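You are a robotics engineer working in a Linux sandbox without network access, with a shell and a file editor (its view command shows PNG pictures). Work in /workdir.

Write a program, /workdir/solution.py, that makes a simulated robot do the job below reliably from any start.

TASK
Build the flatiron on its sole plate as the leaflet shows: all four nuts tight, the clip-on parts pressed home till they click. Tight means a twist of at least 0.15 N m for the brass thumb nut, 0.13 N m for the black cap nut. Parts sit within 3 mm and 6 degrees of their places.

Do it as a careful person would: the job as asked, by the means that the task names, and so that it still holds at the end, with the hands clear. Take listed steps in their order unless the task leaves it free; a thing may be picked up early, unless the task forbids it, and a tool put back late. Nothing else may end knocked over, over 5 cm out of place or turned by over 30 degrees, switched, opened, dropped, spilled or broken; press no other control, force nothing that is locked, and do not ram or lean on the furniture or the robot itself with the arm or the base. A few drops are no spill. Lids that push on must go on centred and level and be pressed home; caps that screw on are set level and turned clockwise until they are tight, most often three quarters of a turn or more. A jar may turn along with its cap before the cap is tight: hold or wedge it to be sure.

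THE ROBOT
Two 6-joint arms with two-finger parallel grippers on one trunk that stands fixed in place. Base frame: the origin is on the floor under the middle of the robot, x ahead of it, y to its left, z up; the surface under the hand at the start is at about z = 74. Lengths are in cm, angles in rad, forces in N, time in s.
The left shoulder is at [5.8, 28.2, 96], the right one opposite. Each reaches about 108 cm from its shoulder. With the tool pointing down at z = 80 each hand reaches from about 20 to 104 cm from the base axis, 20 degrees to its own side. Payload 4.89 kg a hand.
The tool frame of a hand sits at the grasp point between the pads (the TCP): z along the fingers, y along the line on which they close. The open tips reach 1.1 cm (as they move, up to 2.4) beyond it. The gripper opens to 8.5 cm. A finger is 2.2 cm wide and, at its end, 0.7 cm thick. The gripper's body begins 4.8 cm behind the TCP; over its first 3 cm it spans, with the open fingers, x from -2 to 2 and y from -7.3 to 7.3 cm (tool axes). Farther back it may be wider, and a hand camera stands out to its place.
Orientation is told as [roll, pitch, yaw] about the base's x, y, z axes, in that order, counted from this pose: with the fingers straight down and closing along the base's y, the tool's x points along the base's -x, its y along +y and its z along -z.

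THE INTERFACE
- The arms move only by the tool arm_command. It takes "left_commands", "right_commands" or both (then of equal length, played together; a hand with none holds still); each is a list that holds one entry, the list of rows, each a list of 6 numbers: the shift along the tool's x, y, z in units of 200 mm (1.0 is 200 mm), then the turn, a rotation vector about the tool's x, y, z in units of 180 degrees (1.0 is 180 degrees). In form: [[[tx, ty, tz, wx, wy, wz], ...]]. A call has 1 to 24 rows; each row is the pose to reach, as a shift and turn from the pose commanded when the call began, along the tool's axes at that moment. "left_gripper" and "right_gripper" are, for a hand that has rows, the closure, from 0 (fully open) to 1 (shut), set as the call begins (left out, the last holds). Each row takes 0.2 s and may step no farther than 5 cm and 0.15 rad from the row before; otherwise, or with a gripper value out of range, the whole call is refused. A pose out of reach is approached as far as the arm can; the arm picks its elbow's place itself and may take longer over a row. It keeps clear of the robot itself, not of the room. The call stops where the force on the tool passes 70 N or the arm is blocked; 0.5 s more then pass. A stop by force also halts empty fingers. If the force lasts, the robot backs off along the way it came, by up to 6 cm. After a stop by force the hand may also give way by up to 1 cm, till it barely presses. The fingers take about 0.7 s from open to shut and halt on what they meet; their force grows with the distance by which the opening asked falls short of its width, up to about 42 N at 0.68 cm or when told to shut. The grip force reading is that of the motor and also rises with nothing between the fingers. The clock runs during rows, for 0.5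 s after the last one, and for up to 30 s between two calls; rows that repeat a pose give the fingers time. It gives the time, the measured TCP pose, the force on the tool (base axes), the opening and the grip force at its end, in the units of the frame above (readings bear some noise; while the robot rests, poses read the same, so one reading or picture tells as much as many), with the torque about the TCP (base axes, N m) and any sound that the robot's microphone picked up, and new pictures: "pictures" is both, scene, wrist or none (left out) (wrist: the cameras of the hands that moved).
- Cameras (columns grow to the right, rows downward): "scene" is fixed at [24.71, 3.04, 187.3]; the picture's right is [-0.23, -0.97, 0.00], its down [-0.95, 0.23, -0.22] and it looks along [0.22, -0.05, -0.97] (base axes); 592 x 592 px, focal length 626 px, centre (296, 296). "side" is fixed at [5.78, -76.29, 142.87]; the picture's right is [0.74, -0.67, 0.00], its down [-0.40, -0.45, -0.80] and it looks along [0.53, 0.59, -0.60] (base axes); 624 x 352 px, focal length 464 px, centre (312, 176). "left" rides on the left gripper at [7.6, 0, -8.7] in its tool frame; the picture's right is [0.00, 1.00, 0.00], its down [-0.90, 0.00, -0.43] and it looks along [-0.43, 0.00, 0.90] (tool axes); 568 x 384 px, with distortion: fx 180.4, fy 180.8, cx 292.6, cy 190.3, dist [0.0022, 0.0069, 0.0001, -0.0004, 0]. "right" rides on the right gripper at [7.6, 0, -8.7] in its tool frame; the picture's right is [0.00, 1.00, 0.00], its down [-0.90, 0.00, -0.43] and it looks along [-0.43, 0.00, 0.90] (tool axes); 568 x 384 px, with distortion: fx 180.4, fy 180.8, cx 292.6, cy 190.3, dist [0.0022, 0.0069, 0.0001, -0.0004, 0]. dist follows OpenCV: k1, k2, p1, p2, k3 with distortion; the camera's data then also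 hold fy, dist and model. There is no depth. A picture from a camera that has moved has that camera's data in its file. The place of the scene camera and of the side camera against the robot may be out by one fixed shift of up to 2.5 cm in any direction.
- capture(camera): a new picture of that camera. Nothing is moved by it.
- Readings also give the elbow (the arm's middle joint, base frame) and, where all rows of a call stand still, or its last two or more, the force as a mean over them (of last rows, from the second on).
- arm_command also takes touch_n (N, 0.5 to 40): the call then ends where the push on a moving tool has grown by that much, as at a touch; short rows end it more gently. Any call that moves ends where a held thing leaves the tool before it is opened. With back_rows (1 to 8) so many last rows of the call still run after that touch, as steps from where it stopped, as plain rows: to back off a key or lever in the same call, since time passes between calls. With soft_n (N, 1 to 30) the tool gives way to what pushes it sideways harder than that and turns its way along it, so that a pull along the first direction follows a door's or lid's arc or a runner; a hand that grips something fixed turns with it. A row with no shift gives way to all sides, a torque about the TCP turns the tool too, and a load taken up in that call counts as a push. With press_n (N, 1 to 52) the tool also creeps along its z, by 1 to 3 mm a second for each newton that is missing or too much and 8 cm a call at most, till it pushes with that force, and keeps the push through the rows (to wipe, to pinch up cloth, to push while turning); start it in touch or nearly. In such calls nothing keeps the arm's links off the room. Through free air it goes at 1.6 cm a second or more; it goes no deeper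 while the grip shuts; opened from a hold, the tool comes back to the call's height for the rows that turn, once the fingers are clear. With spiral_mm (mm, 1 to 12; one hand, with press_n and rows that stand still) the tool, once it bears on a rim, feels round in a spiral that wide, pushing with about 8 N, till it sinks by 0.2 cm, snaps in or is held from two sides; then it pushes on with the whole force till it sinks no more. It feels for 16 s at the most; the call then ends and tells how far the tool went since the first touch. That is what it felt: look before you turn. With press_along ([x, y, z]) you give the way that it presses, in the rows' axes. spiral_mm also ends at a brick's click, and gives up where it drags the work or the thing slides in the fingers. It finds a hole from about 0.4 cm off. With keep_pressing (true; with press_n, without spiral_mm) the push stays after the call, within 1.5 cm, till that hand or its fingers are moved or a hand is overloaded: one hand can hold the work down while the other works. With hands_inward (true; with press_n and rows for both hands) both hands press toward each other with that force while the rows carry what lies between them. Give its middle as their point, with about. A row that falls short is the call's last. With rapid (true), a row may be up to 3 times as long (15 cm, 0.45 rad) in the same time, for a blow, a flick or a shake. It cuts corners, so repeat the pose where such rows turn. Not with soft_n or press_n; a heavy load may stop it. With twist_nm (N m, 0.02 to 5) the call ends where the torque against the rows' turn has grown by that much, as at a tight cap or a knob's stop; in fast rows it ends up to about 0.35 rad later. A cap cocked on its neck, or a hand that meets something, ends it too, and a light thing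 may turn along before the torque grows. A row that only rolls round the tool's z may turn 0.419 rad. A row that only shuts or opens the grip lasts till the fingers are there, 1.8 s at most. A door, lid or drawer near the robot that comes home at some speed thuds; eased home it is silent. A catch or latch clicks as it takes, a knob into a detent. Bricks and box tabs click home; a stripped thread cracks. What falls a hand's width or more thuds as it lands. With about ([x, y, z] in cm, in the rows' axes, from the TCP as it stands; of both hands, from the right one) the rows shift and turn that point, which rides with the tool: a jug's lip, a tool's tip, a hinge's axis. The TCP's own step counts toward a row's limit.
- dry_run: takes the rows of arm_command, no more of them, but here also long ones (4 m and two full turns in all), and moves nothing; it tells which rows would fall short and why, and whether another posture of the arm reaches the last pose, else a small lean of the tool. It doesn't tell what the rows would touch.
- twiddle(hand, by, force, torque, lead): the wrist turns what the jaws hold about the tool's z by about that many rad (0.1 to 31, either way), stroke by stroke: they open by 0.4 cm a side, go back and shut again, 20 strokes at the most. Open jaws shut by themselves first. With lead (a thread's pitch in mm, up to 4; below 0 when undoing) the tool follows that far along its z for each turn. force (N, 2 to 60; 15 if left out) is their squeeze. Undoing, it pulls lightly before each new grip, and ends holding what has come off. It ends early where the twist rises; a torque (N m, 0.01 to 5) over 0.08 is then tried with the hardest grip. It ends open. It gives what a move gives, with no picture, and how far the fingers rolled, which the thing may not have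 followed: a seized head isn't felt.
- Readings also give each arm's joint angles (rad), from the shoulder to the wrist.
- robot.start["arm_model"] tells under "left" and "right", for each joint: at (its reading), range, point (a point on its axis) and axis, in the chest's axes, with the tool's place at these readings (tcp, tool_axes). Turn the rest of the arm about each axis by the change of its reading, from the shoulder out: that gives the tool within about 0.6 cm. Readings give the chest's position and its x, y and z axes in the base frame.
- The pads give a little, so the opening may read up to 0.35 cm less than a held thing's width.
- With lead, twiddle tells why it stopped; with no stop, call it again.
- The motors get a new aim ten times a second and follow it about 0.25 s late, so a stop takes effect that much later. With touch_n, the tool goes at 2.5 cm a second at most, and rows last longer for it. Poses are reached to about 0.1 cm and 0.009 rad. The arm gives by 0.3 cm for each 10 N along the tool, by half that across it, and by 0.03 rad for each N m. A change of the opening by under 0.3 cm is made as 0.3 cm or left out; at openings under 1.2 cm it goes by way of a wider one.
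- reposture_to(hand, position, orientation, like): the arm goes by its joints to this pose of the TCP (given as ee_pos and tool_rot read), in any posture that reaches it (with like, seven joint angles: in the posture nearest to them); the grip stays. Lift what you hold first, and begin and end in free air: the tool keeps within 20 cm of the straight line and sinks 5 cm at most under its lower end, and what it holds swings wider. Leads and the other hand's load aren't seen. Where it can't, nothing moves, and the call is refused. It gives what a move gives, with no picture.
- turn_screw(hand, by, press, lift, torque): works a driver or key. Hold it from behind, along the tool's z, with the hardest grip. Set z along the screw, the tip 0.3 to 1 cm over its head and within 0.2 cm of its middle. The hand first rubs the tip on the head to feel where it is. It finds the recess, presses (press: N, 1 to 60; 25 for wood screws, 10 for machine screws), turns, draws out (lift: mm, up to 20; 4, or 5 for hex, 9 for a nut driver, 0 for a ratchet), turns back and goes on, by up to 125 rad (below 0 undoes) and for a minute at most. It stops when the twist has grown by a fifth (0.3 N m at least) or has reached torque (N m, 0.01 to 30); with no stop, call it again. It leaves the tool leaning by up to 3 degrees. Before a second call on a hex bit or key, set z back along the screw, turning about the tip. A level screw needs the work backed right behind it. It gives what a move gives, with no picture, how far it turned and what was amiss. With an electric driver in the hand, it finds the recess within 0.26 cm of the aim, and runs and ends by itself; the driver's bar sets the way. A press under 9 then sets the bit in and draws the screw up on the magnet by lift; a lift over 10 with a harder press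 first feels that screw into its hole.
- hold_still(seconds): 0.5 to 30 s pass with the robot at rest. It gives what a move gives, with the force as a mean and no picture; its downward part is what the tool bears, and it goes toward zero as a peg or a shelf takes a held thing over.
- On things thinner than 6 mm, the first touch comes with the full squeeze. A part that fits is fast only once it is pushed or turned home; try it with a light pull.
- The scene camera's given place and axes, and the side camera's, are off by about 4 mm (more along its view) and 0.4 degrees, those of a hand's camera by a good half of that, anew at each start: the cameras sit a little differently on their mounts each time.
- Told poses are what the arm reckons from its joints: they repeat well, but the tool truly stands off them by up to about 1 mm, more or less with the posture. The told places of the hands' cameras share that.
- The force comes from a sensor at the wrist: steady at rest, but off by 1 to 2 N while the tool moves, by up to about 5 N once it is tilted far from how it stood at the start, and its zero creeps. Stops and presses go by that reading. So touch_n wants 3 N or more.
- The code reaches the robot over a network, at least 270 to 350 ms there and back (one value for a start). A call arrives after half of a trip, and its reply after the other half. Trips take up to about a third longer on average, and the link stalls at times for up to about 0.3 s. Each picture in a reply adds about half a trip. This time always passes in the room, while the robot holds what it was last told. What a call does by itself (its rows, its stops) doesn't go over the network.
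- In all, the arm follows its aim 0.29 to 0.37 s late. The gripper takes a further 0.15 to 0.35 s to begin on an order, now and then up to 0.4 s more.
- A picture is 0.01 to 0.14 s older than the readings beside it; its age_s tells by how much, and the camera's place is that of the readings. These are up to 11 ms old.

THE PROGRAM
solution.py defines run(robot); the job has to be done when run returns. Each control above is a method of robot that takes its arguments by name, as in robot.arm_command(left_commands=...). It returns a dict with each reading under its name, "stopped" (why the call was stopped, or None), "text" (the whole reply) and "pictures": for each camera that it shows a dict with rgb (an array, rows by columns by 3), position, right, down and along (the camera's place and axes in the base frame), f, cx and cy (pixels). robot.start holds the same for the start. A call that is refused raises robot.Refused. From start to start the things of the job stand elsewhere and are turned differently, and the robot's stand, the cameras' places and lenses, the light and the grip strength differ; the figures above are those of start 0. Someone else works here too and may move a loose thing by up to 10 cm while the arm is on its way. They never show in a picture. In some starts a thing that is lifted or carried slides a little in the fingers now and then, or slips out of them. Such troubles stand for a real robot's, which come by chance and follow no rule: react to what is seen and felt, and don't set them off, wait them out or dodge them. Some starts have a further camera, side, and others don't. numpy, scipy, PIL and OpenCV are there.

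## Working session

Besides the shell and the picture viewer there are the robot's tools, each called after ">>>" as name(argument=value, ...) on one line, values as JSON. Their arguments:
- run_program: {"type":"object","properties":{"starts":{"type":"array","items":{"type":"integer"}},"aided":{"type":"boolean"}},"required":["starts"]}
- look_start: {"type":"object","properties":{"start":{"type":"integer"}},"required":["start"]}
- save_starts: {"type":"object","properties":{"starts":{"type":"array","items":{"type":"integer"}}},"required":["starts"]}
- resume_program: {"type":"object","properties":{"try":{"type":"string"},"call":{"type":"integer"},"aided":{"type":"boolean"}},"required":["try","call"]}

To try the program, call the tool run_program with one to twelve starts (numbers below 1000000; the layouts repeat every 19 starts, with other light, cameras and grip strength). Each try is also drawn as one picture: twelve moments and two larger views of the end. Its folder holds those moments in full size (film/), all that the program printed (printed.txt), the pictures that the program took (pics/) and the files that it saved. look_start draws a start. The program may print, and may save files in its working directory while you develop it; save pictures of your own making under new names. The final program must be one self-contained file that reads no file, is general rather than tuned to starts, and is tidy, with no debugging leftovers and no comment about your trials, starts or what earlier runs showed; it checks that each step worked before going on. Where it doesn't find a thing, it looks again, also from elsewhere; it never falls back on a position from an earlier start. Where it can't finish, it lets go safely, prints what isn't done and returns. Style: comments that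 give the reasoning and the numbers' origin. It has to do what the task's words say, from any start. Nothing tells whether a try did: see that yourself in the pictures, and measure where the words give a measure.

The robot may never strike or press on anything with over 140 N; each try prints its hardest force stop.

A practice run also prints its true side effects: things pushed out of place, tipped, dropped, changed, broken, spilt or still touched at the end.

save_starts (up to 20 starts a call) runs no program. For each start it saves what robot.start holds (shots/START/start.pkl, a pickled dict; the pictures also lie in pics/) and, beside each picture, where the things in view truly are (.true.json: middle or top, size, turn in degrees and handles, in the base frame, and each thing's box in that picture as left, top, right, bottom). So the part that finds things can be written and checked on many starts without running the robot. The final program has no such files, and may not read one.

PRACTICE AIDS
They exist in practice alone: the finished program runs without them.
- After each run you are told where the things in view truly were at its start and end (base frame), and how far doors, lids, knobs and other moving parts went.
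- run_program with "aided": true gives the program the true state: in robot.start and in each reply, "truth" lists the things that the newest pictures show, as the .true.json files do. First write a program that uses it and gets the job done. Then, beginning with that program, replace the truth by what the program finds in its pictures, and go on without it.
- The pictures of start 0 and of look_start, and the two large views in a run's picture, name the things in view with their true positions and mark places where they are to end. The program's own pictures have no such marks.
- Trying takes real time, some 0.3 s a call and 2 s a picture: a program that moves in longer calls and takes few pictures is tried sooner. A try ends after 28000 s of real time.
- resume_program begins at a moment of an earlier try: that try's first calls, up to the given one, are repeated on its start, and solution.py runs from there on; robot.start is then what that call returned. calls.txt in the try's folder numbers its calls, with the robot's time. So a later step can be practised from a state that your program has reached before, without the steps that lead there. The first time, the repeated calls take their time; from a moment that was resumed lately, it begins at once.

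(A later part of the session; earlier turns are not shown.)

```bash
cd /workdir; cat src/c_view.py src/d_find.py
```

```text
# ----------------------------------------------------------------------------
# Pictures, and fitting shapes to their edges
# ----------------------------------------------------------------------------

# Brightness and two colour differences. Colour counts double, as shadows change it less.
CHANNELS = np.array([[1 / 3, 1 / 3, 1 / 3], [2, -2, 0], [1, 1, -2]], np.float32)


# Colours are told as the logarithms of brightness, red over green and green over blue, each less
# that of the board's wood in the same picture, which takes out exposure and cast. For each paint:
# its top faces, its side faces, and the spread about them.
TONES = np.array([[1 / 3, 1 / 3, 1 / 3], [1, -1, 0], [0, 1, -1]], np.float32)
PAINTS = {
    'wood': ((0, 0, 0), (-0.5, 0, 0), (0.3, 0.04, 0.06)),
    'copper': ((0.0, 0.045, 0.16), (-0.3, 0.03, 0.12), (0.3, 0.03, 0.055)),
    'brass': ((-0.15, 0.05, 0.58), (-0.75, 0.18, 0.75), (0.42, 0.08, 0.17)),
    'black': ((-0.75, -0.21, -0.36), (-1.1, -0.1, -0.22), (0.23, 0.05, 0.06)),
    'dotted': ((-0.75, -0.21, -0.36), (-1.1, -0.1, -0.22), (0.27, 0.05, 0.06)),
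    'iron': ((-0.16, -0.21, -0.34), (-0.5, -0.18, -0.3), (0.16, 0.04, 0.05)),
    'slate': ((0, -0.23, -0.38), (-0.35, -0.21, -0.34), (0.16, 0.03, 0.04)),
    'steel': ((0.28, -0.21, -0.33), (0.5, -0.21, -0.33), (0.13, 0.035, 0.045)),
    'cream': ((0.56, -0.2, -0.28), (0.12, -0.165, -0.24), (0.14, 0.035, 0.05)),
    'china': ((0.72, -0.22, -0.33), (0.1, -0.15, -0.26), (0.11, 0.035, 0.05)),
    'orange': ((0, 0.36, 0.31), (-0.3, 0.36, 0.35), (0.2, 0.07, 0.12)),
    'red': ((-0.28, 0.9, -0.24), (-0.65, 0.85, -0.05), (0.25, 0.2, 0.11)),
    'green': ((-0.07, -0.76, 0), (-0.45, -0.72, 0.06), (0.25, 0.14, 0.08)),
    'blue': ((-0.16, -0.49, -0.74), (-0.6, -0.36, -0.66), (0.2, 0.08, 0.1)),
}
PATTERNS = {'copper': 9, 'dotted': 5}  # pixels of zigzag or white dot that have to be bridged


def lookup(image, uv):
    """The image's values at pixel positions given in an array of any shape."""
    size = uv.shape[:-1] + image.shape[2:]
    if not uv.size:
        return np.zeros(size)
    grid = uv.reshape(-1, uv.shape[-2], 2).astype(np.float32)
    return cv2.remap(image, grid, None, cv2.INTER_LINEAR, borderMode=cv2.BORDER_REPLICATE).reshape(size)


@functools.cache
def straightened(size, focal, centre, lens):
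    """For each pixel, where a camera without distortion would show it."""
    K = np.array([[focal[0], 0, centre[0]], [0, focal[1], centre[1]], [0, 0, 1]])
    pixels = np.indices(size, np.float32)[::-1].reshape(2, -1).T
    return cv2.undistortPoints(pixels[:, None], K, np.array(lens), P=K).reshape(*size, 2)


class View:
    """A picture with its camera's pose. `screens` are (shape, pose) pairs that may hide things."""

    def __init__(self, picture, camera, screens=()):
        self.rgb = np.asarray(picture['rgb'], np.float32)
        self.focal = np.array([picture['f'], picture.get('fy', picture['f'])])
        self.centre = np.array([picture['cx'], picture['cy']]) - 0.5
        self.lens = picture.get('dist', np.zeros(5))
        self.camera = camera
        self.screens = list(screens)
        self.tones = np.log(self.rgb + 8) @ TONES.T
        self.wood = self.find_wood()
        self.likenesses = {}

    def find_wood(self):
        """The board's tone: the commonest one among the pixels of a brownish hue."""
        tones = cv2.resize(self.tones, None, fx=0.2, fy=0.2, interpolation=cv2.INTER_AREA).reshape(-1, 3)
        wood = np.array([4.55, 0.26, 0.41], np.float32)
        for reach in (0.16, 0.08, 0.06):
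            near = (norm(tones[:, 1:] - wood[1:], axis=1) < reach) & (tones[:, 0] > 3.6)
            if near.sum() > 20:
                wood = np.median(tones[near], axis=0)
        return wood

    def behind(self, screens):
        """The same picture with more screens."""
        view = copy.copy(self)
        view.screens = self.screens + list(screens)
        return view

    def likeness(self, *paints):
        """A picture of how well each pixel goes with any of the paints, from 0 to 1."""
        for paint in set(paints) - set(self.likenesses):
            for earlier in set(self.likenesses) - set(paints):
                del self.likenesses[earlier]
            top, side, spread = np.array(PAINTS[paint], np.float32)
            misfits = (np.square(self.tones - (self.wood + tone)) @ spread ** -2 for tone in (top, side))
            like = np.maximum(*(w / (1 + m / 8) ** 2 for w, m in zip((1, 0.6), misfits)))
            self.likenesses[paint] = cv2.morphologyEx(like, cv2.MORPH_CLOSE, np.ones((PATTERNS.get(paint, 1),) * 2))
        return functools.reduce(np.maximum, (self.likenesses[paint] for paint in paints))

    @property
    def eye(self):
        return self.camera[:3, 3]

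    def project(self, points):
        q = (points - self.eye) @ self.camera[:3, :3]
        xy = q[..., :2] / np.maximum(q[..., 2:], 0.1)
        x, y = np.clip(xy[..., 0], -2, 2), np.clip(xy[..., 1], -2, 2)
        k1, k2, p1, p2, _ = self.lens
        r2 = np.minimum(x * x + y * y, 4)  # the lens model holds only within the picture
        skew = np.stack([2 * p1 * x * y + p2 * (r2 + 2 * x * x), p1 * (r2 + 2 * y * y) + 2 * p2 * x * y], -1)
        return (xy * (1 + k1 * r2 + k2 * r2 * r2)[..., None] + skew) * self.focal + self.centre

    def uncovered(self, shapes, grown=3):
        """A mask that is 0 where the screens and these further (shape, pose) pairs show."""
        mask = np.ones(self.rgb.shape[:2], np.float32)
        for shape, T in self.screens + list(shapes):
            for points in shape.pieces:
                points = carry(inv(self.camera) @ T, points)
                depth = points[:, 2]
                if depth.min() < 3:  # cut off what lies behind the camera
                    a, b = np.nonzero((depth < 3)[:, None] & (depth >= 3))
                    s = ((3 - depth[a]) / (depth[b] - depth[a]))[:, None]
                    points = np.vstack([points[depth >= 3], points[a] * (1 - s) + points[b] * s])
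                if len(points):
                    pixels = points[:, :2] / points[:, 2:] * self.focal + self.centre
                    cv2.fillConvexPoly(mask, cv2.convexHull(np.rint(pixels).astype(np.int32)), 0)
        mask = lookup(mask, straightened(mask.shape, *map(tuple, (self.focal, self.centre, self.lens))))
        return cv2.erode(mask, np.ones((grown, grown)))

    def sees(self, points, border=3):
        uv = self.project(points)
        ok = ((uv > border) & (uv < np.array(self.rgb.shape[1::-1]) - 1 - border)).all(1)
        for shape, T in self.screens:
            if ok.any():
                back = inv(T)
                ok[ok] = ~shape.hides(carry(back, points[ok]), carry(back, self.eye), 0.08)
        return ok


class Edges:
    """For each sample of a shape that shows in the views, the edge strength across it (half-pixel steps)."""

    def __init__(self, kind, T, views, reach):
        span = np.arange(-2 * reach - 4, 2 * reach + 5) / 2
        found = zip(*(self.read(kind, T, view, span) for view in views))
        self.index, self.outline, self.points, self.slope, self.length, profile, like = map(np.concatenate, found)
        change = profile[:, 4:] + profile[:, 3:-1] - profile[:, 1:-3] - profile[:, :-4]
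        level = profile[:, :, 0].mean(1, keepdims=True) + 20
        sign = kind.shape.sign[self.index, None]
        e = np.where(sign == 0, norm(change, axis=2), np.maximum(-sign * change[..., 0], 0)) / level / 2
        lo, mid, hi = e[:, :-2], e[:, 1:-1], e[:, 2:]
        self.offsets = span[3:-3] + 0.25 * np.clip((hi - lo) / np.maximum(2 * mid - lo - hi, 1e-6), -1, 1)
        # Grain and the board's figure stay below a contrast of about 0.12.
        self.clear = mid ** 2 / (mid ** 2 + 0.12 ** 2) * (mid >= lo) * (mid > hi)
        # An outline counts fully only with the part's own colour 1.5 pixels inside it.
        self.clear *= np.where(self.outline[:, None], np.minimum(0.25 + 1.8 * like[:, :-6], 1), 1)
        self.appeal = self.clear * mid ** 0.3

    @staticmethod
    def read(kind, T, view, span):
        """Index, outline flag, place, pixels outward per cm of shift, length and profiles of the samples."""
        shape = kind.shape
        i, outline = shape.seen_from(carry(inv(T), view.eye))
        points = carry(T, shape.points[i])
        ok = view.sees(points)
        i, outline, points = i[ok], outline[ok], points[ok]
        uv = view.project(points[:, None] + 0.01 * np.eye(4, 3, -1))
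        slope = (uv[:, 1:] - uv[:, :1]) / 0.01
        along = np.einsum('ij,ijk->ik', shape.steps[i] @ T[:3, :3].T, slope)
        length = np.minimum(norm(along, axis=1), 4.0)
        along = unit(along)
        across = along[:, ::-1] * [1, -1]
        slope = np.einsum('ijk,ik->ij', slope, across)
        side = np.where((slope * (shape.outward[i] @ T[:3, :3].T)).sum(1) < 0, -1, 1)[:, None]
        line = uv[:, :1] + span[:, None] * (side * across)[:, None]
        profile = lookup(view.rgb, line + np.multiply.outer([-1, 0, 1], along)[:, :, None]).mean(0) @ CHANNELS.T
        return i, outline, points, side * slope, length, profile, lookup(view.likeness(*kind.paints), line)

    def nearest(self, width, expected=0.0):
        """Offset (pixels) and clearness (0 to 1) of the best edge near where each sample is expected."""
        miss = (self.offsets - np.reshape(expected, (-1, 1))) / width
        best = np.argmax(self.appeal / (1 + miss ** 2), axis=1)
        rows = np.arange(len(best))
        return self.offsets[rows, best], self.clear[rows, best]

    def support(self):
        """How well the picture bears out each sample, from 0 to 1."""
        return (self.clear * np.exp(-(self.offsets / 0.9) ** 2)).max(1)

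    def motion(self, centre, axes):
        """Pixels outward for each turn about the axes through the centre, and for each shift along them."""
        return np.c_[np.cross(self.points - centre, self.slope) @ axes, self.slope @ axes]


# How far a fit may move a pose: three turns (rad), then three shifts (cm).
FREE = (0.5, 0.5, 0.5, 1, 1, 1)
FLAT = (1e-4, 1e-4, 0.5, 1, 1, 0.2)
LEVEL = (1e-4, 1e-4, 0.5, 1, 1, 1e-3)


def nudged(T, centre, axes, step):
    return pose(centre + axes @ step[3:], axes @ step[:3]) @ pose(-centre) @ T


def trust(miss, width):
    """Weight of a pixel of edge; stray edges get next to none."""
    return 1 / (1 + (2 * miss / width) ** 2) ** 2


def fit(kind, T, views, slack=FREE, reaches=(6, 3, 2), axes=np.eye(3)):
    """Moves the pose until the shape's edges lie on those in the views, searching ever closer."""
    stiffness = np.diag(1 / np.square(slack))
    moved = np.zeros(6)
    for reach in reaches:
        edges = Edges(kind, T, views, reach)
        centre = carry(T, kind.shape.middle)
        J = edges.motion(centre, axes)
        step = np.zeros(6)
        for width in reach * np.array([0.9, 0.65, 0.45]):
            offset, clear = edges.nearest(width, J @ step)
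            weight = clear * edges.length * trust(offset - J @ step, width) / width
            step = np.linalg.solve(J.T @ (J * weight[:, None]) + stiffness, J.T @ (weight * offset) - stiffness @ moved)
        T = nudged(T, centre, axes, step)
        moved += step
    return T


def slide(kind, T, views, far, reach=10):
    """Tries a grid of shifts and small turns and gives the pose under which most edges are met, and their share."""
    edges = Edges(kind, T, views, reach)
    if not edges.outline.any():
        return T, 0.0
    centre = carry(T, kind.shape.middle)
    some = slice(None, None, len(edges.index) // 150 + 1)
    shifts = np.linspace(-far, far, 9)
    turns = (-0.1, -0.05, 0, 0.05, 0.1) if kind.large else (0,)
    lifts = (-0.5, -0.25, 0, 0.25, 0.5) if len(views) > 1 else (0,)
    steps = np.stack(np.meshgrid(0, 0, turns, shifts, shifts, lifts), -1).reshape(-1, 6)
    near = cv2.dilate(edges.clear[some], np.ones((1, 3)))
    near = np.pad(cv2.blur(near, (3, 1)), ((0, 0), (1, 1)))
    columns = np.rint(2 * edges.motion(centre, np.eye(3))[some] @ steps.T).astype(int) + near.shape[1] // 2
    length = edges.length[some]
    met = length @ np.take_along_axis(near, np.clip(columns, 0, near.shape[1] - 1), 1) / length.sum()
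    return nudged(T, centre, np.eye(3), steps[met.argmax()]), met.max()


def mark_contrast(kind, T, views):
    """For each view of a hole or screw, how much darker or yellower it is than the face round it."""
    contrasts = []
    for view, (loop, normal, _) in itertools.product(views, kind.shape.marks):
        middle = loop.mean(0)
        inner, outer = (carry(T, middle + s * (loop - middle)) for s in (0.45, 1.5))
        if unit(view.eye - inner[0]) @ T[:3, :3] @ normal > 0.3 and view.sees(outer).all():
            tones = [np.median(lookup(view.tones, view.project(points)), axis=0) for points in (inner, outer)]
            contrasts.append((tones[1] - tones[0]) @ (1, 0, -1))
    return contrasts


def agreement(kind, T, views):
    """The share of the outline that the views bear out; holes and creases add to it or take from it."""
    edges = Edges(kind, T, views, 2)
    support, outline = edges.support(), edges.outline
    marks = kind.shape.sign[edges.index] != 0
    gain = np.where(outline, support, np.where(marks, support - 0.35, 0.5 * (support - 0.2)))
    return gain @ edges.length / (edges.length[outline].sum() + 3)

# ----------------------------------------------------------------------------
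# Finding parts: silhouettes on a chart of colour likeness first, then edges
# ----------------------------------------------------------------------------

class Thing:
    """A part where it was last seen."""

    def __init__(self, kind, T, score=1.0):
        self.kind, self.T, self.score = kind, T, score

    @property
    def centre(self):
        return carry(self.T, self.kind.shape.middle)

    @property
    def cloud(self):
        return carry(self.T, self.kind.shape.cloud)

    @property
    def screen(self):
        return self.kind.shape, self.T

    def distance(self, other):
        return self.kind.shape.distance(carry(inv(self.T), other.cloud)).min()

    def lies_on(self, other):
        """Whether this part would be lifted along with the other one."""
        if other is self or self.distance(other) > 0.6:
            return False
        cloud = carry(inv(self.T), other.cloud)
        inside = [self.kind.shape.distance(cloud + z * self.T[2, :3]) < -0.1 for z in (0, 0.6, 1.2, 1.8)]
        return np.any(inside, axis=0).sum() > 2 * inside[0].sum() + 3


class Ground:
    """The heights of what a part may rest on, in cells of 0.25 cm."""

    def __init__(self, board, things=()):
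        self.board = board
        self.heights = np.full((480, 640), TABLE_TOP, np.float32)
        pieces = [carry(board, p) for p in BOARD.shape.pieces + FITTINGS.pieces]
        for points in pieces:
            outline = cv2.convexHull(self.cells(points)[:, ::-1].astype(np.int32))
            cv2.fillConvexPoly(self.heights, outline, float(points[:, 2].max()))
< truncated lines 303-345 >
...kind.large else 0.2


@functools.cache
def silhouettes(kind, rest):
    """For each heading of a part lying in that way: its turn, and per paint a kernel that weighs the
    silhouette against a rim about it."""
    shape, step, lying = kind.shape, chart_step(kind), kind.rests[rest]
    half = int(shape.radius / step) + 5
    standing = abs(lying[2, 2]) > 0.5
    count = 36 if kind.large else 24 if shape.radius > 1.5 else 12
    if standing:
        count = 1 if kind.spin == 0 or kind is DIAL else count // kind.spin
    found = []
    for k in range(count):
        turn = turned(z=k * 2 * PI / count / (max(kind.spin, 1) if standing else 1)) @ lying
        owner = np.zeros((8 * half + 4,) * 2, np.uint8)
        pieces = [carry(turn, points - shape.middle) for points in shape.pieces]
        for n in np.argsort([points[:, 2].max() for points in pieces]):
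            cells = 4 * (pieces[n][:, 1::-1] / step + half) + 1.5
            outline = cv2.convexHull(np.rint(cells).astype(np.int32))
            cv2.fillConvexPoly(owner, outline, min(int(n) + 1, len(kind.paints)))
        masks = [cv2.resize(np.float32(owner == n + 1), (2 * half + 1,) * 2, interpolation=cv2.INTER_AREA)
                 for n in range(len(kind.paints))]
        kernels = []
        for mask in masks:
            rim = cv2.dilate(mask, cv2.getStructuringElement(cv2.MORPH_ELLIPSE, (7, 7))) - mask
            kernels.append((mask / mask.sum() - rim / rim.sum()) / len(masks))
        found.append((turn, kernels))
    return found


def standing_out(view, paint, board):
    """The likeness to a paint, less what the bare board or the table round it has anyway."""
    like = view.likeness(paint)
    grid = np.mgrid[-19.5:20:1.5, -46.5:47:1.5, 0:1].reshape(3, -1).T
    beyond = np.maximum(np.abs(grid[:, 0]) - 17, np.abs(grid[:, 1]) - 43)
    levels = []
    for points in (grid[beyond < 0], grid[beyond > 1.5]):
        points = carry(board, points)
        points = points[view.sees(points)]
        levels.append(np.median(lookup(like, view.project(points))) if len(points) > 5 else 0)
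    off_board = view.uncovered([(BOARD.shape, board)], grown=1)
    return like - np.float32(levels[0] + (levels[1] - levels[0]) * off_board)


class Charts:
    """Lays the views' likeness to a kind's paints out flat, at the height of its top, and matches silhouettes."""

    def __init__(self, kind, views, ground, known):
        self.kind, self.views, self.ground = kind, views, ground
        self.free = [np.pad(view.uncovered(known)[1:-1, 1:-1], 1) for view in views]
        self.images = [[standing_out(view, paint, ground.board) for paint in kind.paints] for view in views]

    def matches(self, rest, centre, half):
        """The cells about a centre, and one by one each silhouette's turn and its match at those cells."""
        kind, step = self.kind, chart_step(self.kind)
        border = len(silhouettes(kind, rest)[0][1][0]) // 2
        ticks = [c + step * np.arange(-n, n + 1) for c, n in zip(centre, np.int32(np.divide(half, step)) + border)]
        z = BOARD_TOP + max(np.ptp(carry(kind.rests[rest], kind.shape.corners)[:, 2]), 1.4) - 0.4
        cells = np.stack(np.meshgrid(*ticks, z, indexing='ij'), -1)[:, :, 0]
        raised = self.ground.under(cells) - BOARD_TOP
        cells[..., 2] += raised * (raised > 1)  # a part may have fallen on the iron
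        weight = np.zeros(cells.shape[:2], np.float32)
        total = np.array([weight] * len(kind.paints))
        for view, free, images in zip(self.views, self.free, self.images):
            # Steep views count most, as they depend least on the height.
            height = view.eye[2] - z
            reach = np.array([-1.2, 1.2]) * height
            near = tuple(slice(*np.searchsorted(t, e + reach)) for t, e in zip(ticks, view.eye))
            uv = view.project(cells[near])
            seen = lookup(free, uv) * (height ** 2 / np.square(cells[near] - view.eye).sum(-1)) ** 2
            total[:, near[0], near[1]] += [seen * lookup(image, uv) for image in images]
            weight[near] += seen
        charts = total / np.maximum(weight, 0.25)
        inner = (slice(border, -border),) * 2
        return cells[inner], ((turn, sum(cv2.filter2D(c, -1, k) for c, k in zip(charts, kernels))[inner])
                              for turn, kernels in silhouettes(kind, rest))

    def peaks(self, centre, half, count):
        """The places where some silhouette matches best, each with how well."""
        best = 0
        for rest in range(len(self.kind.rests)):
            cells, matches = self.matches(rest, centre, half)
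            best = functools.reduce(np.maximum, (match for _, match in matches), best)
        places = []
        while len(places) < count and best.max() > 0.06:
            place = cells[np.unravel_index(best.argmax(), best.shape)][:2]
            places.append((place, best.max()))
            best[norm(cells[..., :2] - place, axis=2) < min(self.kind.shape.radius + 0.6, 4)] = 0
        return places


def nearest_views(views, point, count=3):
    showing = [view for view in views if view.sees(point[None], 10)[0]] or views
    return sorted(showing, key=lambda view: norm(view.eye - point))[:count]


def about_middle(kind, T, turn):
    return T @ pose(kind.shape.middle) @ turn @ pose(-kind.shape.middle)


def dial_turned(T, views):
    """The dial's pose turned so that its dots lie on the white ones seen, and how clearly they show."""
    angles = np.arange(180) * PI / 90
    circle = carry(T, np.c_[1.25 * np.cos(angles), 1.25 * np.sin(angles), np.full(180, 1.3)])
    if not any((view.eye - circle[0]) @ T[:3, 2] > 0 for view in views):
        return T, 0.0
    light = sum(lookup(view.tones[..., 0], view.project(circle)) * view.sees(circle) for view in views) / len(views)
    dots = sum(np.abs(wrapped(angles + 0.56 * k)) < (0.1 + k / 60) / 1.25 for k in range(10))
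    match = [np.roll(dots - dots.mean(), k) @ light / dots.sum() for k in range(180)]
    return T @ turned(z=angles[np.argmax(match)]), max(match)


def first_guesses(charts, place, views):
    """Poses on the ground near a place whose silhouettes match: the best few, and the best for each way to lie."""
    kind, ground = charts.kind, charts.ground
    found = []
    for rest in range(len(kind.rests)):
        cells, matches = charts.matches(rest, place, (1.7, 1.7) if kind.large else (0.7, 0.7))
        starts = []
        # The silhouette of a squat part says little about its heading, so all are tried.
        for turn, match in sorted(matches, key=lambda m: -m[1].max())[:4 if kind.shape.radius > 1.3 else 12]:
            T = pose(cells[np.unravel_index(match.argmax(), match.shape)]) @ turn @ pose(-kind.shape.middle)
            starts.append(ground.settle(kind.shape, T))
            if gap(T, starts[-1])[1] > 0.15:
                starts.append(ground.settle(kind.shape, T, tips=()))
        slid = sorted((slide(kind, T, views, 0.8 if kind.large else 0.5) for T in starts), key=lambda s: -s[1])
        found += [(T, share + (k == 0)) for k, (T, share) in enumerate(slid)]
    return [T for T, _ in sorted(found, key=lambda f: -f[1])[:7]]


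def identify(charts, place, known, guess=None):
    """The part's best pose near a place. One view gives no height, so then it keeps to the ground.

    With an earlier guess to be checked, the search is thorough: it also tries other tilts and heights.
    """
    kind, ground, views = charts.kind, charts.ground, nearest_views(charts.views, np.r_[place, SOLE_TOP])
    views = [view.behind((shape, T) for shape, T in known
                         if shape in (COVER.shape, HANDLE.shape, PRESSURE_PLATE.shape, DECK.shape, HEATER.shape)
                         and norm(T[:2, 3] - place) < 18) for view in views]

    def fitted(T, reaches=(5, 3, 2)):
        flat = ground.is_flat(carry(T, kind.shape.corners)) and gap(spun(kind, T), levelled(kind, T))[1] < 0.06
        slack = (0.05, 0.05, 0.5, 1, 1, 0.01) if len(views) < 2 else FLAT if flat else FREE
        T = fit(kind, T, views, slack, reaches)
        return Thing(kind, T, agreement(kind, T, views))

    def merit(thing):
        # True holes and screws have a contrast of 0.3 to 1.4, plain faces one of less than 0.2.
        contrasts = mark_contrast(kind, thing.T, views) if kind.two_faced and kind is not DIAL else []
        return thing.score + sum(np.clip(contrast - 0.2, -0.1, 0.1) for contrast in contrasts)

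    def right_way_up(thing):
        """Turned over, a part may have much the same silhouette: only holes, screws or dots tell."""
        twins = [thing.T, about_middle(kind, thing.T, UPSIDE_DOWN)]
        if kind is DIAL:
            top, clear = max((dial_turned(T, views) for T in twins), key=lambda found: found[1])
            return fitted(top if clear > 0.1 else min(twins, key=lambda T: T[2, 2]), (3, 2))
        return max(thing, fitted(twins[1], (3, 2)), key=merit) if kind.two_faced else thing

    things = [fitted(T) for T in first_guesses(charts, place, views)]
    best = max(things, key=lambda thing: thing.score)
    if guess is None:
        return trued(right_way_up(best), views, ground)
    tilt = 0.12 if kind.large else 0.45
    steps = np.diag([tilt, tilt, 0.5 * tilt, 0.4, 0.4, 0.5])
    others = [nudged(best.T, best.centre, np.eye(3), step) for step in (*steps, *-steps)]
    things += map(fitted, [guess] + others + first_guesses(charts, best.centre[:2], views))
    return trued(max(map(right_way_up, things), key=merit), views, ground)


def spun(kind, T):
    """A round part turned about its own axis until its y is level."""
    if kind is FUSE:
        return T @ turned(x=np.arctan2(-T[2, 1], T[2, 2]))
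    return T if kind.spin else T @ turned(z=heading(T[2]))


def levelled(kind, T):
    """The nearest pose in which the part would lie on a level top."""
    T = spun(kind, T)
    up = max((T[:3, :3] @ (rest @ twin)[2, :3] for rest in kind.rests for twin in kind.twins), key=lambda v: v[2])
    tilt = unit(np.cross(up, EZ)) * np.arccos(min(up[2], 1))
    return nudged(T, carry(T, kind.shape.middle), np.eye(3), np.r_[tilt, 0, 0, 0])


def trued(thing, views, ground):
    """The thing laid exactly level, unless the views tell of a tilt; on flat ground they must do so clearly."""
    kind = thing.kind
    free = spun(kind, fit(kind, thing.T, views, FREE, (3, 2)) if len(views) > 1 else thing.T)
    level = fit(kind, levelled(kind, thing.T), views, FLAT, (3, 2))
    free, level = (Thing(kind, T, agreement(kind, T, views)) for T in (free, level))
    share = 0.75 if ground.is_flat(level.cloud) else 0.92 if gap(free.T, level.T)[1] < 0.28 else 1.1
    thing = level if level.score > share * free.score else free
    thing.T = shifted(thing.T, max(0, ground.under(thing.cloud).min() - thing.cloud[:, 2].min()) * EZ)
    return thing


def locate(kind, views, centre, half, ground, known, count):
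    """Candidates for a part within half (x, y) of a centre, best first. Known things are left out."""
    charts = Charts(kind, views, ground, known)
    places = charts.peaks(centre, half, count)
    found = [(identify(charts, place, known), match) for k, (place, match) in enumerate(places)
             if match > 0.45 * places[0][1] or k < count - 2]
    return [thing for thing, match in sorted(found, key=lambda f: -f[0].score * f[1] ** 0.5)]


def find_all(kinds, views, ground, fixed, mistakes):
    """One thing for each entry of kinds, as far as they show on the board or on the table round it.

    Large parts go first, and clear cases before doubtful ones; what is found no longer counts for
    the rest, so that no nut is found in the dial and no terminal block in the handle. Decoys, places
    where a part was sought in vain, and the iron's top are left out until all else has failed.
    """
    things = []
    for large, least in itertools.product((True, False), (0.6, 0.35, 0.25)):
        for kind in dict.fromkeys(kinds):
            wanted = kinds.count(kind) - sum(thing.kind is kind for thing in things)
            if kind.large != large or not wanted:
                continue
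            if least > 0.3:
                known = [thing.screen for thing in things + fixed + [m for m in mistakes if m.kind is kind]]
                known += [(shape, ground.board) for shape in (BEYOND, DECOYS.get(kind)) if shape]
            else:
                known = [thing.screen for thing in things + fixed if large or not thing.kind.large]
            found = locate(kind, views, ground.board[:2, 3] + (1, 2), (24, 50), ground, known, wanted + 3)
            things += [thing for thing in found[:wanted] if thing.score > least]
    return things


def find_sheet(views, images, corner, across, up, xs, ys):
    """The place and heading at which a flat rectangle's rim is brightest inside against outside, or None."""
    size = norm(across), norm(up)
    u, v = np.mgrid[-1.5:size[0] + 2:1.5, -1.5:size[1] + 2:1.5].reshape(2, -1) - 0.01
    depth = np.minimum(np.minimum(u, size[0] - u), np.minimum(v, size[1] - v))
    points = corner + np.outer(u, unit(across)) + np.outer(v, unit(up))
    bands = points[(depth > 0.7) & (depth < 3)][::3], points[depth < -0.7][::3]
    places = np.stack(np.meshgrid(xs, ys, 0), -1).reshape(-1, 1, 3)
    free = [np.pad(view.uncovered([], 9)[1:-1, 1:-1], 1) for view in views]
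    layers = [np.dstack([image * mask, mask]) for image, mask in zip(images, free)]

    def brightness(points):
        total = sum(lookup(layer, view.project(points)) for view, layer in zip(views, layers))
        return (total[..., 0] / np.maximum(total[..., 1], 1)).mean(1)

    best, found = 0.1, None
    for yaw in np.arange(-0.24, 0.25, 0.06):
        inside, outside = (brightness(places + carry(turned(z=yaw), band)) for band in bands)
        match = inside - outside
        if match.max() > best:
            best, found = match.max(), pose(places[match.argmax(), 0], (0, 0, yaw))
    return found


def find_board(views):
    images = [view.likeness('wood') for view in views]
    T = find_sheet(views, images, np.array([-17, -43, BOARD_TOP]), 34 * EX, 86 * EY, range(40, 85), range(-30, 31, 2))
    return None if T is None else fit(BOARD, shifted(T, BOARD_TOP * EZ), views, LEVEL, (8, 5, 3, 2))


def find_leaflet(views, board):
    """The leaflet is the patch of thin dark lines behind the board. Unseen, it is taken to stand close by."""
    images = []
    for view in views:
        lines = cv2.morphologyEx(view.tones[..., 0].copy(), cv2.MORPH_BLACKHAT, np.ones((5, 5)))
        lines *= view.uncovered([(BOARD.shape, shifted(board, (2.5, 0, 0)))], 9)
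        images.append(cv2.morphologyEx(np.minimum(lines / 0.15, 1) ** 2, cv2.MORPH_CLOSE, np.ones((15, 15))))
    T = find_sheet(views, images, np.array([0.4, -20.5, TABLE_TOP + 0.8]), 41 * EY, np.array([12.7, 0, 25]),
                   board[0, 3] + np.arange(17, 36), board[1, 3] + np.arange(-30, 31, 2))
    return shifted(board, (20, 0, TABLE_TOP - BOARD_TOP)) if T is None else shifted(T, TABLE_TOP * EZ)
```

```bash
cd /workdir; cat src/e_arm.py src/f_bench.py
```

```text
# ----------------------------------------------------------------------------
# The arms
# ----------------------------------------------------------------------------

class Trouble(Exception):
    """Something did not go as planned; the step may be tried again."""


DOWN = np.diag([-1.0, 1, -1, 1])  # the tool with its fingers straight down, closing along y
WIDEST = 8.5


def tip(width):
    """How far the finger tips reach beyond the TCP. They swing on links of 5.67 cm (fitted to touches)."""
    return np.sqrt(5.67 ** 2 - (width / 2 - 0.55) ** 2) - 3.23


@functools.cache
def fingers(width):
    """Pad, finger and linkage of both sides at an opening, in the tool's frame."""
    h, end = width / 2, tip(width)
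    link = ((h, end - 3.9), (h + 1.35, end - 3.9), (h + 3.5, end - 4.4), (h / 4 + 6.8, -7), (h / 4 + 6.8, -9.5),
            (0.4, -9.5), (0.4, -4.8))
    side = [box((-1.1, 1.1), (h, h + 0.7), (end - 0.8, end)),
            box((-1.1, 1.1), (h, h + 1.35), (end - 3.9, end - 0.75)),
            np.array([(x, y, z) for y, z in link for x in (-2.1, 2.1)])]
    return Shape(side + [points * (1, -1, 1) for points in side])


# Palm, body, camera, the bracket opposite it and the wrist, each with about half a centimetre to spare.
HAND = Shape([box((-2.3, 2.3), (-4.2, 4.2), (-10, -4.6)), lathe([(4.3, -9.5), (4.3, -18)], sides=12),
              box((3, 10.4), (-3, 3), (-13, -7.8)), box((-6.1, -3), (-2.4, 2.4), (-13.4, -7.9)),
              lathe([(5, -17), (8, -25), (8, -36)], sides=12)])


@functools.cache
def gripper_cloud(width):
    if width != round(width, 1):
        return gripper_cloud(round(width, 1))
    cloud = fingers(width).cloud
    return np.vstack([cloud[cloud[:, 2] > -4], cloud[::5], HAND.corners, HAND.cloud[::12]])


def levelled_hand(T):
    """The turn of the tool with its fingers straight down that is nearest to T."""
    return turned(z=heading(T[:, 1]) - PI / 2) @ DOWN


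def camera_pose(picture):
    axes = np.c_[picture['right'], picture['down'], picture['along']]
    return pose(picture['position'], Rotation.from_matrix(axes).as_matrix())


class Chain:
    """The kinematics of one arm, to choose among poses before moving."""

    REAL = [0, 1, 3, 4, 5, 6]  # the third of the seven joints that are told does not move

    def __init__(self, model, chest):
        self.home = np.array(model['at'])[self.REAL]
        self.lowest, self.highest = np.array(model['range'])[self.REAL].T
        # Folded any farther at the elbow or the wrist, the arm would meet itself (found with dry_run).
        self.highest[2:4] = np.minimum(self.highest[2:4], (2.76, 4.65))
        self.points = np.array(model['point'])[self.REAL] + chest
        self.axes = unit(np.array(model['axis'])[self.REAL])
        turn = Rotation.from_matrix(np.transpose(model['tool_axes'])).as_matrix()
        self.tool = pose(np.add(model['tcp'], chest), turn)

    def forward(self, joints):
        """The tool's pose, and each joint's axis and a point on it."""
        R, t, axes, points = np.eye(3), np.zeros(3), [], []
        for angle, axis, point in zip(joints - self.home, self.axes, self.points):
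            axes.append(R @ axis)
            points.append(R @ point + t)
            R = R @ cv2.Rodrigues(angle * axis)[0]
            t = points[-1] - R @ point
        return pose(t, R) @ self.tool, np.array(axes), np.array(points)

    def solve(self, goal, spare=0.15):
        """Joint angles for a pose, in the posture that the arm starts in, or None if that is near a limit."""
        joints = self.home.copy()
        for _ in range(30):
            T, axes, points = self.forward(joints)
            miss = np.r_[goal[:3, 3] - T[:3, 3], 30 * np.cross(T[:3, 2], goal[:3, 2])]
            if norm(miss) < 0.02:
                break
            swing = axes - np.outer(axes @ T[:3, 2], T[:3, 2])
            J = np.c_[np.cross(axes, T[:3, 3] - points), 30 * swing].T[:, :5]
            step = np.linalg.solve(J.T @ J + np.eye(5), J.T @ miss)
            joints[:5] += step / max(1, np.abs(step).max() / 0.4)
        else:
            return None
        joints[5] = wrapped(joints[5] + np.sign(axes[5] @ T[:3, 2]) * heading(T[:3, :3].T @ goal[:3, 0]))
        within = (joints > self.lowest + spare) & (joints < self.highest - spare)
        # With the elbow or the wrist nearly straight, small moves of the tool need large ones of the joints.
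        return joints if within.all() and joints[2] > 0.35 and np.sin(joints[4]) > 0.4 else None


class Arm:
    def __init__(self, robot, side):
        self.robot, self.side = robot, side
        self.sign = 1 if side == 'left' else -1
        self.chain = Chain(robot.start['arm_model'][side], robot.start['chest position'])
        self.read(robot.start)
        self.aim = self.tool
        self.mount = inv(self.tool) @ camera_pose(robot.start['pictures'][side])
        self.calibrated = False
        self.held = None  # a Thing whose pose is given in the tool's frame
        self.held_width = 0.0
        self.clicked = False
        self.misses = []  # the tool's poses at which taking a part went wrong
        self.parking = pose((40, 66 * self.sign, 106)) @ DOWN  # beyond the end of the board

    def read(self, reply):
        self.reply = reply
        turn = Rotation.from_euler('xyz', reply[f'{self.side}_tool_rot']).as_matrix()
        self.tool = pose(reply[f'{self.side}_ee_pos'], turn) @ DOWN
        self.width = reply[f'{self.side}_gripper_width']
        self.force = np.array(reply[f'{self.side}_wrist_force'])

    def call(self, control, **arguments):
        try:
            self.read(getattr(self.robot, control)(**arguments))
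        except self.robot.Refused as refusal:
            raise Trouble(f'{control} was refused: {refusal}') from refusal
        self.aim = self.tool
        self.clicked |= any(sound in (self.reply.get('heard') or '') for sound in ('snap', 'click'))
        if self.held and self.width < self.held_width - 0.7:
            name, self.held = self.held.kind.name, None
            raise Trouble(f'the {name} slipped out of the fingers')

    def rows(self, poses):
        return {f'{self.side}_commands': [[[*(D[:3, 3] / 20), *(rotvec(D) / PI)] for D in inv(self.aim) @ poses]]}

    def send(self, poses, **options):
        """One call. The aim is carried on, as the reading lags it by the drives' play, unless the call cut it short."""
        self.call('arm_command', **self.rows(poses), **options)
        if not self.reply['stopped'] and 'press_n' not in options:
            self.aim = poses[-1]

    def follow(self, poses, **options):
        """Goes through poses in free air."""
        while poses:
            # A call takes 24 rows, and its rotation vectors must stay well below half a turn.
            count = next((k + 1 for k, T in enumerate(poses[:24]) if gap(self.aim, T)[1] > 1.7), 24)
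            self.send(poses[:count], **options)
            poses = poses[count:]
            if self.reply['stopped']:
                raise Trouble(f'the {self.side} arm was stopped: {self.reply["stopped"]}')
        if gap(self.tool, self.aim)[0] > 1.5:
            self.aim = self.tool
            raise Trouble(f'the {self.side} arm fell short')

    @staticmethod
    def line(A, B, step=4.0):
        distance, angle = gap(A, B)
        count = int(max(distance / step, angle / 0.12)) + 1
        return [between(A, B, (k + 1) / count) for k in range(count)]

    def move(self, goal, step=4.0):
        self.follow(self.line(self.aim, goal, step) + [goal])

    def settle(self, goal):
        """Goes to a pose nearby and makes up for the half millimetre of play in the drives."""
        self.move(goal, 1.0)
        for _ in range(2):
            if gap(self.tool, goal)[0] > 0.025:
                self.send([shifted(self.aim, goal[:3, 3] - self.tool[:3, 3])])

    def touch(self, goal, step=0.4, force=5.0):
        """Goes slowly toward a pose; tells whether it met something on the way."""
        self.send(self.line(self.aim, goal, max(step, gap(self.aim, goal)[0] / 23)), touch_n=force)
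        return bool(self.reply['stopped'])

    def press(self, force, **options):
        """Pushes straight down, whichever way the hand leans, and eases off again.

        Stretched out over the board, the arm gives by 0.04 cm for each newton upward and by half that
        sideways, so its aim ends that far from the tool.
        """
        self.send([self.aim] * 15, press_n=force, press_along=list(-self.aim[2, :3]), **options)
        if not self.reply['stopped']:
            self.aim = shifted(self.tool, -self.force * (0.02, 0.02, 0.042))
            self.send([self.tool] * 2)

    def open(self, width):
        self.send([self.aim], **{f'{self.side}_gripper': float(np.clip(1 - width / WIDEST, 0, 1))})

    def close_on(self, width):
        """Shuts the fingers with their full force; tells whether they met something of that width."""
        self.open(max(width - 1.2, 0))
        self.held_width = self.width
        return abs(self.width - width) < 0.45

    def lift(self, height):
        """Straight up, gently at first."""
        self.follow([shifted(self.aim, z * EZ) for z in (0.2, 0.5, *range(1, height + 1), height)])

    def let_go(self, opening):
        self.held = None
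        self.open(opening)
        self.lift(5)
        self.rest()

    def rest(self, **options):
        """Waits till the hand stands still. If it is farther from its aim than by play, contact has shifted that."""
        self.send([self.aim], **options)
        if (np.array(gap(self.tool, self.aim)) > (0.15, 0.012)).any():
            log('resync', (self.tool - self.aim)[:3, 3], gap(self.tool, self.aim)[1])  #DEV
            self.aim = self.tool

    @property
    def parked(self):
        return gap(self.aim, self.parking)[0] < 1

    @property
    def cloud(self):
        """Points on the hand and on what it holds."""
        return np.vstack([gripper_cloud(self.width)] + ([self.held.cloud] if self.held else []))

    def sweep(self, goal):
        """Poses on a straight line to the goal, turning as the joints would, so that no limit is crossed."""
        start, end = self.chain.solve(self.aim, -0.1), self.chain.solve(goal, 0.03)
        if end is None:
            raise Trouble(f'a pose is out of the {self.side} arm\'s reach')
        if start is None:
            start = np.array(self.reply[f'{self.side}_joint angles'])[Chain.REAL]
        count = int(gap(self.aim, goal)[0] / 4 + np.abs(end - start).sum() / 0.06) + 2
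        turns = (self.chain.forward(joints)[0][:3, :3] for joints in np.linspace(start, end, count)[:-1])
        return [*map(pose, np.linspace(self.aim[:3, 3], goal[:3, 3], count), turns), goal]

    def travel(self, goal, ground):
        """Straight up as far as needed to pass over everything, across, and straight down to the goal."""
        path = self.sweep(goal)
        cloud = self.cloud[::4]
        top = max(T[2, 3] + ground.headroom(carry(T, cloud)) for T in path)
        heights = np.linspace(max(top, self.aim[2, 3]), max(top, goal[2, 3]), len(path))
        path = [shifted(T, (z - T[2, 3]) * EZ) for T, z in zip(path, heights)]
        # Rows may be 5 cm and 0.15 rad long, three times that when rapid, which is for an empty hand.
        limits = np.array((4.8, 0.125) if self.held else (10, 0.36))
        across = path[:1]
        for T, following in zip(path[1:], path[2:]):
            if (gap(across[-1], following) > limits).any():
                across.append(T)
        # The arm follows late and would cut the corners, so it dwells on them.
        up = self.line(self.aim, path[0]) + [path[0]] if top > self.aim[2, 3] + 0.1 else []
        down = [path[-1]] + self.line(path[-1], goal) if top > goal[2, 3] + 0.1 else []
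        self.follow(up + across[1:] + [path[-1]] + down + [goal], rapid=not self.held)

    def look(self, past_load=True):
        """A picture from the hand, once it has come to rest."""
        self.rest(pictures='wrist')
        screens = [(fingers(round(self.width, 1)), self.tool)]
        if self.held and past_load:
            screens.append((self.held.kind.shape, self.tool @ self.held.T))
        view = View(self.reply['pictures'][self.side], self.tool @ self.mount, screens)
        view.tool = self.tool
        return view

    def facing(self, point, turn, distance, aside=0.0, ahead=0.0):
        """The tool's pose from which a point shows that far off, in the middle of what the fingers leave free."""
        return pose(point) @ turn @ pose(-self.mount[:3, 3] - distance * np.array([-0.12 - ahead, aside, 1]))


# ----------------------------------------------------------------------------
# What is known of the bench
# ----------------------------------------------------------------------------

def calibrate(arm, thing, views):
    """Fits the camera's mount and a thing's pose together; the told mount is off by a few mm."""
    stiffness = np.diag(1 / np.square([0.1] * 3 + [1] * 3 + [0.01] * 3 + [0.3] * 3))
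    T, moved = thing.T, np.zeros(12)
    for reach, width in ((8, 6), (8, 5), (6, 4), (5, 3), (4, 2), (3, 1.5), (3, 1.2), (3, 1.2)):
        H, g = stiffness.copy(), -stiffness @ moved
        for view in views:
            view.camera = view.tool @ arm.mount
            edges = Edges(thing.kind, T, [view], reach)
            offset, clear = edges.nearest(width)
            weight = clear * edges.length * trust(offset, width) / width
            J = np.c_[edges.motion(T[:3, 3], np.eye(3)), -edges.motion(view.eye, view.camera[:3, :3])]
            H += J.T @ (J * weight[:, None])
            g += J.T @ (weight * offset)
        step = np.linalg.solve(H, g)
        T = nudged(T, T[:3, 3], np.eye(3), step[:6])
        arm.mount = arm.mount @ pose(step[9:], step[6:9])
        moved += step
    for view in views:
        view.camera = view.tool @ arm.mount
    thing.T = T


class Bench:
    def __init__(self, robot):
        self.left, self.right = self.arms = Arm(robot, 'left'), Arm(robot, 'right')
        self.board = self.leaflet = None
        self.built = []  # the sole plate and what is on it
        self.loose = []
        self.mistakes = []  # things that a close look did not bear out
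        self.surveys = 0

    @property
    def iron(self):
        return self.built[0].T

    @property
    def fixed(self):
        return self.built + [Thing(STUDS, self.iron), self.leaflet]

    def ground(self, *without):
        return Ground(self.board, [thing for thing in self.fixed + self.loose if thing not in without])

    def other(self, arm):
        return self.right if arm is self.left else self.left

    def park(self, arm):
        if not arm.parked and self.board is not None:
            arm.travel(arm.parking, self.ground())

    def take_turn(self, arm):
        self.park(self.other(arm))

    def arms_for(self, point):
        """Both arms, the nearer one first."""
        return self.arms if point[1] > self.board[1, 3] else self.arms[::-1]

    def go_near(self, arm, T, point):
        """Goes to a pose, or as far above it as the things below need. If that is out of reach, the hand is swung
        about a point that it faces, which brings the wrist nearer or farther. Tells whether it got there."""
        ground = self.ground()
        axis = unit(np.cross(EZ, T[:3, 3] - arm.chain.points[0]))
        swings = itertools.product((0, -0.12, 0.12, -0.25, 0.25, -0.4, 0.4), (0, -0.3, 0.3))
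        for lean, spin in sorted(swings, key=lambda swing: abs(swing[0]) + 0.5 * abs(swing[1])):
            goal = pose(point, lean * axis) @ turned(z=spin) @ pose(-point) @ T
            goal = shifted(goal, max(0, ground.headroom(carry(goal, arm.cloud))) * EZ)
            if arm.chain.solve(goal) is not None and arm.chain.solve(shifted(goal, 5 * EZ), 0.06) is not None:
                arm.travel(goal, ground)
                return True
        return False

    def look_at(self, arm, point, poses):
        return [arm.look() for T in poses if self.go_near(arm, T, point)]

    def find_board(self):
        """Looks down from 40 cm, where each camera takes in half of the table, and from farther out if need be.

        A hand that holds something only moves aside, low over the board, where a slip would do no harm.
        """
        for arm in self.arms:
            if arm.held:
                aside = np.r_[self.board[:2, 3] + (-5, 30 * arm.sign), arm.aim[2, 3]]
                self.go_near(arm, pose(aside, arm.aim[:3, :3]), aside)
        views = []
        for x in (66, 48, 80):
            for arm in (arm for arm in self.arms if not arm.held):
                T = pose((x, 26 * arm.sign, 114)) @ DOWN
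                arm.move(T) if self.board is None else arm.travel(T, self.ground())
                views.append(arm.look())
            board = find_board(views) if len(views) > 2 else None
            if board is not None:
                keep('overview', views)  #DEV
                self.built = self.built or [Thing(SOLE, board @ SOLE_ON_BOARD)]
                self.place_board(board)
                self.leaflet = Thing(LEAFLET, find_leaflet(views, board))
                return
        raise Trouble('the board is not to be seen')

    def place_board(self, board):
        """If someone has moved the board, what is on it has gone along."""
        by = board @ SOLE_ON_BOARD @ inv(self.iron)
        for thing in self.built + self.loose * bool(gap(by @ self.iron, self.iron)[0] > 0.7):
            thing.T = by @ thing.T
        self.board = board

    def sweep(self, arm):
        """Four views from 20 cm up that cover the arm's half of the board and the table round it.

        Each survey takes them from other places, so that what was hidden or in shadow shows.
        """
        self.take_turn(arm)
        offset = (0, -3, 3)[self.surveys % 3]
        places = [(x + offset, arm.sign * (y - offset), 19) for x, y in ((-5, 12), (13, 12), (13, 34), (-5, 34))]
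        return [arm.look() for place in carry(self.board, places) if self.go_near(arm, pose(place) @ DOWN, place)]

    def find_loose(self, kinds, views):
        self.place_board(fit(BOARD, self.board, views, LEVEL, (6, 4, 2)))
        self.loose = find_all(kinds, views, Ground(self.board, self.built), self.fixed, self.mistakes)
        keep('survey', views, self.board, self.iron, self.leaflet.T, self.loose)  #DEV
        log('survey', agreement(BOARD, self.board, views), self.board[:2, 3], [(t.kind.name, round(float(t.score), 2)) for t in self.loose])  #DEV

    def calibrate(self, arm):
        """Views the clearest plate on the arm's side with the hand turned and tilted in several ways."""
        self.take_turn(arm)
        plates = [thing for thing in self.loose if thing.kind in (INSULATOR, DECK, PRESSURE_PLATE)]
        if not plates:
            raise Trouble('no plate is to be seen')
        thing = max(plates, key=lambda thing: thing.score + (self.arms_for(thing.centre)[0] is arm))
        ways = ((0, 0.45, 0, 0), (0, 0, 0.45, 0), (0, -0.45, 0, 0), (-1.4, 0, 0, 0.3),
                (-2.4, 0, 0, -0.3), (0, 0, 0, 0), (1.4, 0, 0, -0.3), (2.4, 0, 0, 0.3))
        views = self.look_at(arm, thing.centre, [
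            arm.facing(thing.centre, turned(z=-yaw * arm.sign) @ DOWN @ turned(roll, pitch), 17, aside)
            for yaw, roll, pitch, aside in ways])
        views = [view.behind(other.screen for other in self.loose if other is not thing) for view in views]
        keep(f'calib_{arm.side}', views, arm.mount, thing)  #DEV
        told = arm.mount
        calibrate(arm, thing, views)
        scores = [agreement(thing.kind, thing.T, [view]) for view in views]
        log('calibrated', arm.side, thing.kind.name, (inv(told) @ arm.mount)[:3, 3], rotvec(inv(told) @ arm.mount), np.array(scores))  #DEV
        if len(views) < 6 or sorted(scores)[1] < 0.5 * thing.score:
            arm.mount = told
            raise Trouble(f'the views of the {thing.kind.name} do not agree')
        arm.calibrated = True

    def survey(self, kinds):
        """Finds the board and the loose parts, and at first calibrates the cameras on the way."""
        self.find_board()
        views = {arm: self.sweep(arm) for arm in self.arms}
        self.surveys += 1
        if not all(arm.calibrated for arm in self.arms):
            self.find_loose([kind for kind in kinds if kind.large], sum(views.values(), []))
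            for arm in self.arms[::-1]:
                if not arm.calibrated:
                    self.calibrate(arm)
                    for view in views[arm]:
                        view.camera = view.tool @ arm.mount
        self.find_loose(kinds, sum(views.values(), []))

    def inspect(self, arm, thing):
        """Makes sure of a loose part and its pose from three close views, which take in both of its ends."""
        self.take_turn(arm)
        kind, T = thing.kind, thing.T
        axis = T[:3, 0] if kind.large else T[:3, 2] if abs(T[2, 2]) < 0.7 else EY
        turn = turned(z=wrapped(2 * heading(axis) - PI) / 2) @ DOWN
        views = self.look_at(arm, thing.centre, [arm.facing(thing.centre, turn, 16 if kind.large else 13, aside, ahead)
                                                 for aside, ahead in ((0.65, 0), (0, 0.3), (-0.65, 0))])
        if len(views) < 2:
            raise Trouble(f'the {kind.name} is out of reach')
        loose = [other.screen for other in self.loose if other is not thing]
        charts = Charts(kind, views, self.ground(thing), loose)
        found = identify(charts, thing.centre[:2], loose + [other.screen for other in self.built], T)
        keep(f'inspect_{kind.name}', views, found, T)  #DEV
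        log('inspect', kind.name, found.score, 'was', thing.score, 'moved', norm(found.centre - thing.centre), found.centre, 'tilt', np.degrees(np.arccos(found.T[2, 2].clip(-1, 1))))  #DEV
        if found.score < max(0.25, 0.5 * thing.score):
            self.mistakes.append(thing)
            raise Trouble(f'the {kind.name} is not where it was')
        thing.T, thing.score = found.T, found.score

    def views_of(self, arm, thing, turn):
        """Two views of the whole of a part on the iron, from either side, with the hand turned as it works there."""
        distance = max(13, 1.12 * np.ptp(thing.cloud @ turn[:3, 0]))
        top = np.r_[thing.centre[:2], thing.cloud[:, 2].max() - 1]
        views = self.look_at(arm, top, [arm.facing(top, turn, distance, aside) for aside in (0.5, -0.5)])
        if len(views) < 2:
            raise Trouble('the iron is out of reach')
        return views

    def measure(self, thing, views):
        """A part of the iron as the views show it; what was fitted after it may hide it."""
        later = self.built[self.built.index(thing) + 1:]
        views = [view.behind(other.screen for other in later) for view in views]
        T = fit(thing.kind, thing.T, views, FLAT, (5, 3, 2))
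        return Thing(thing.kind, T, agreement(thing.kind, T, views))
```

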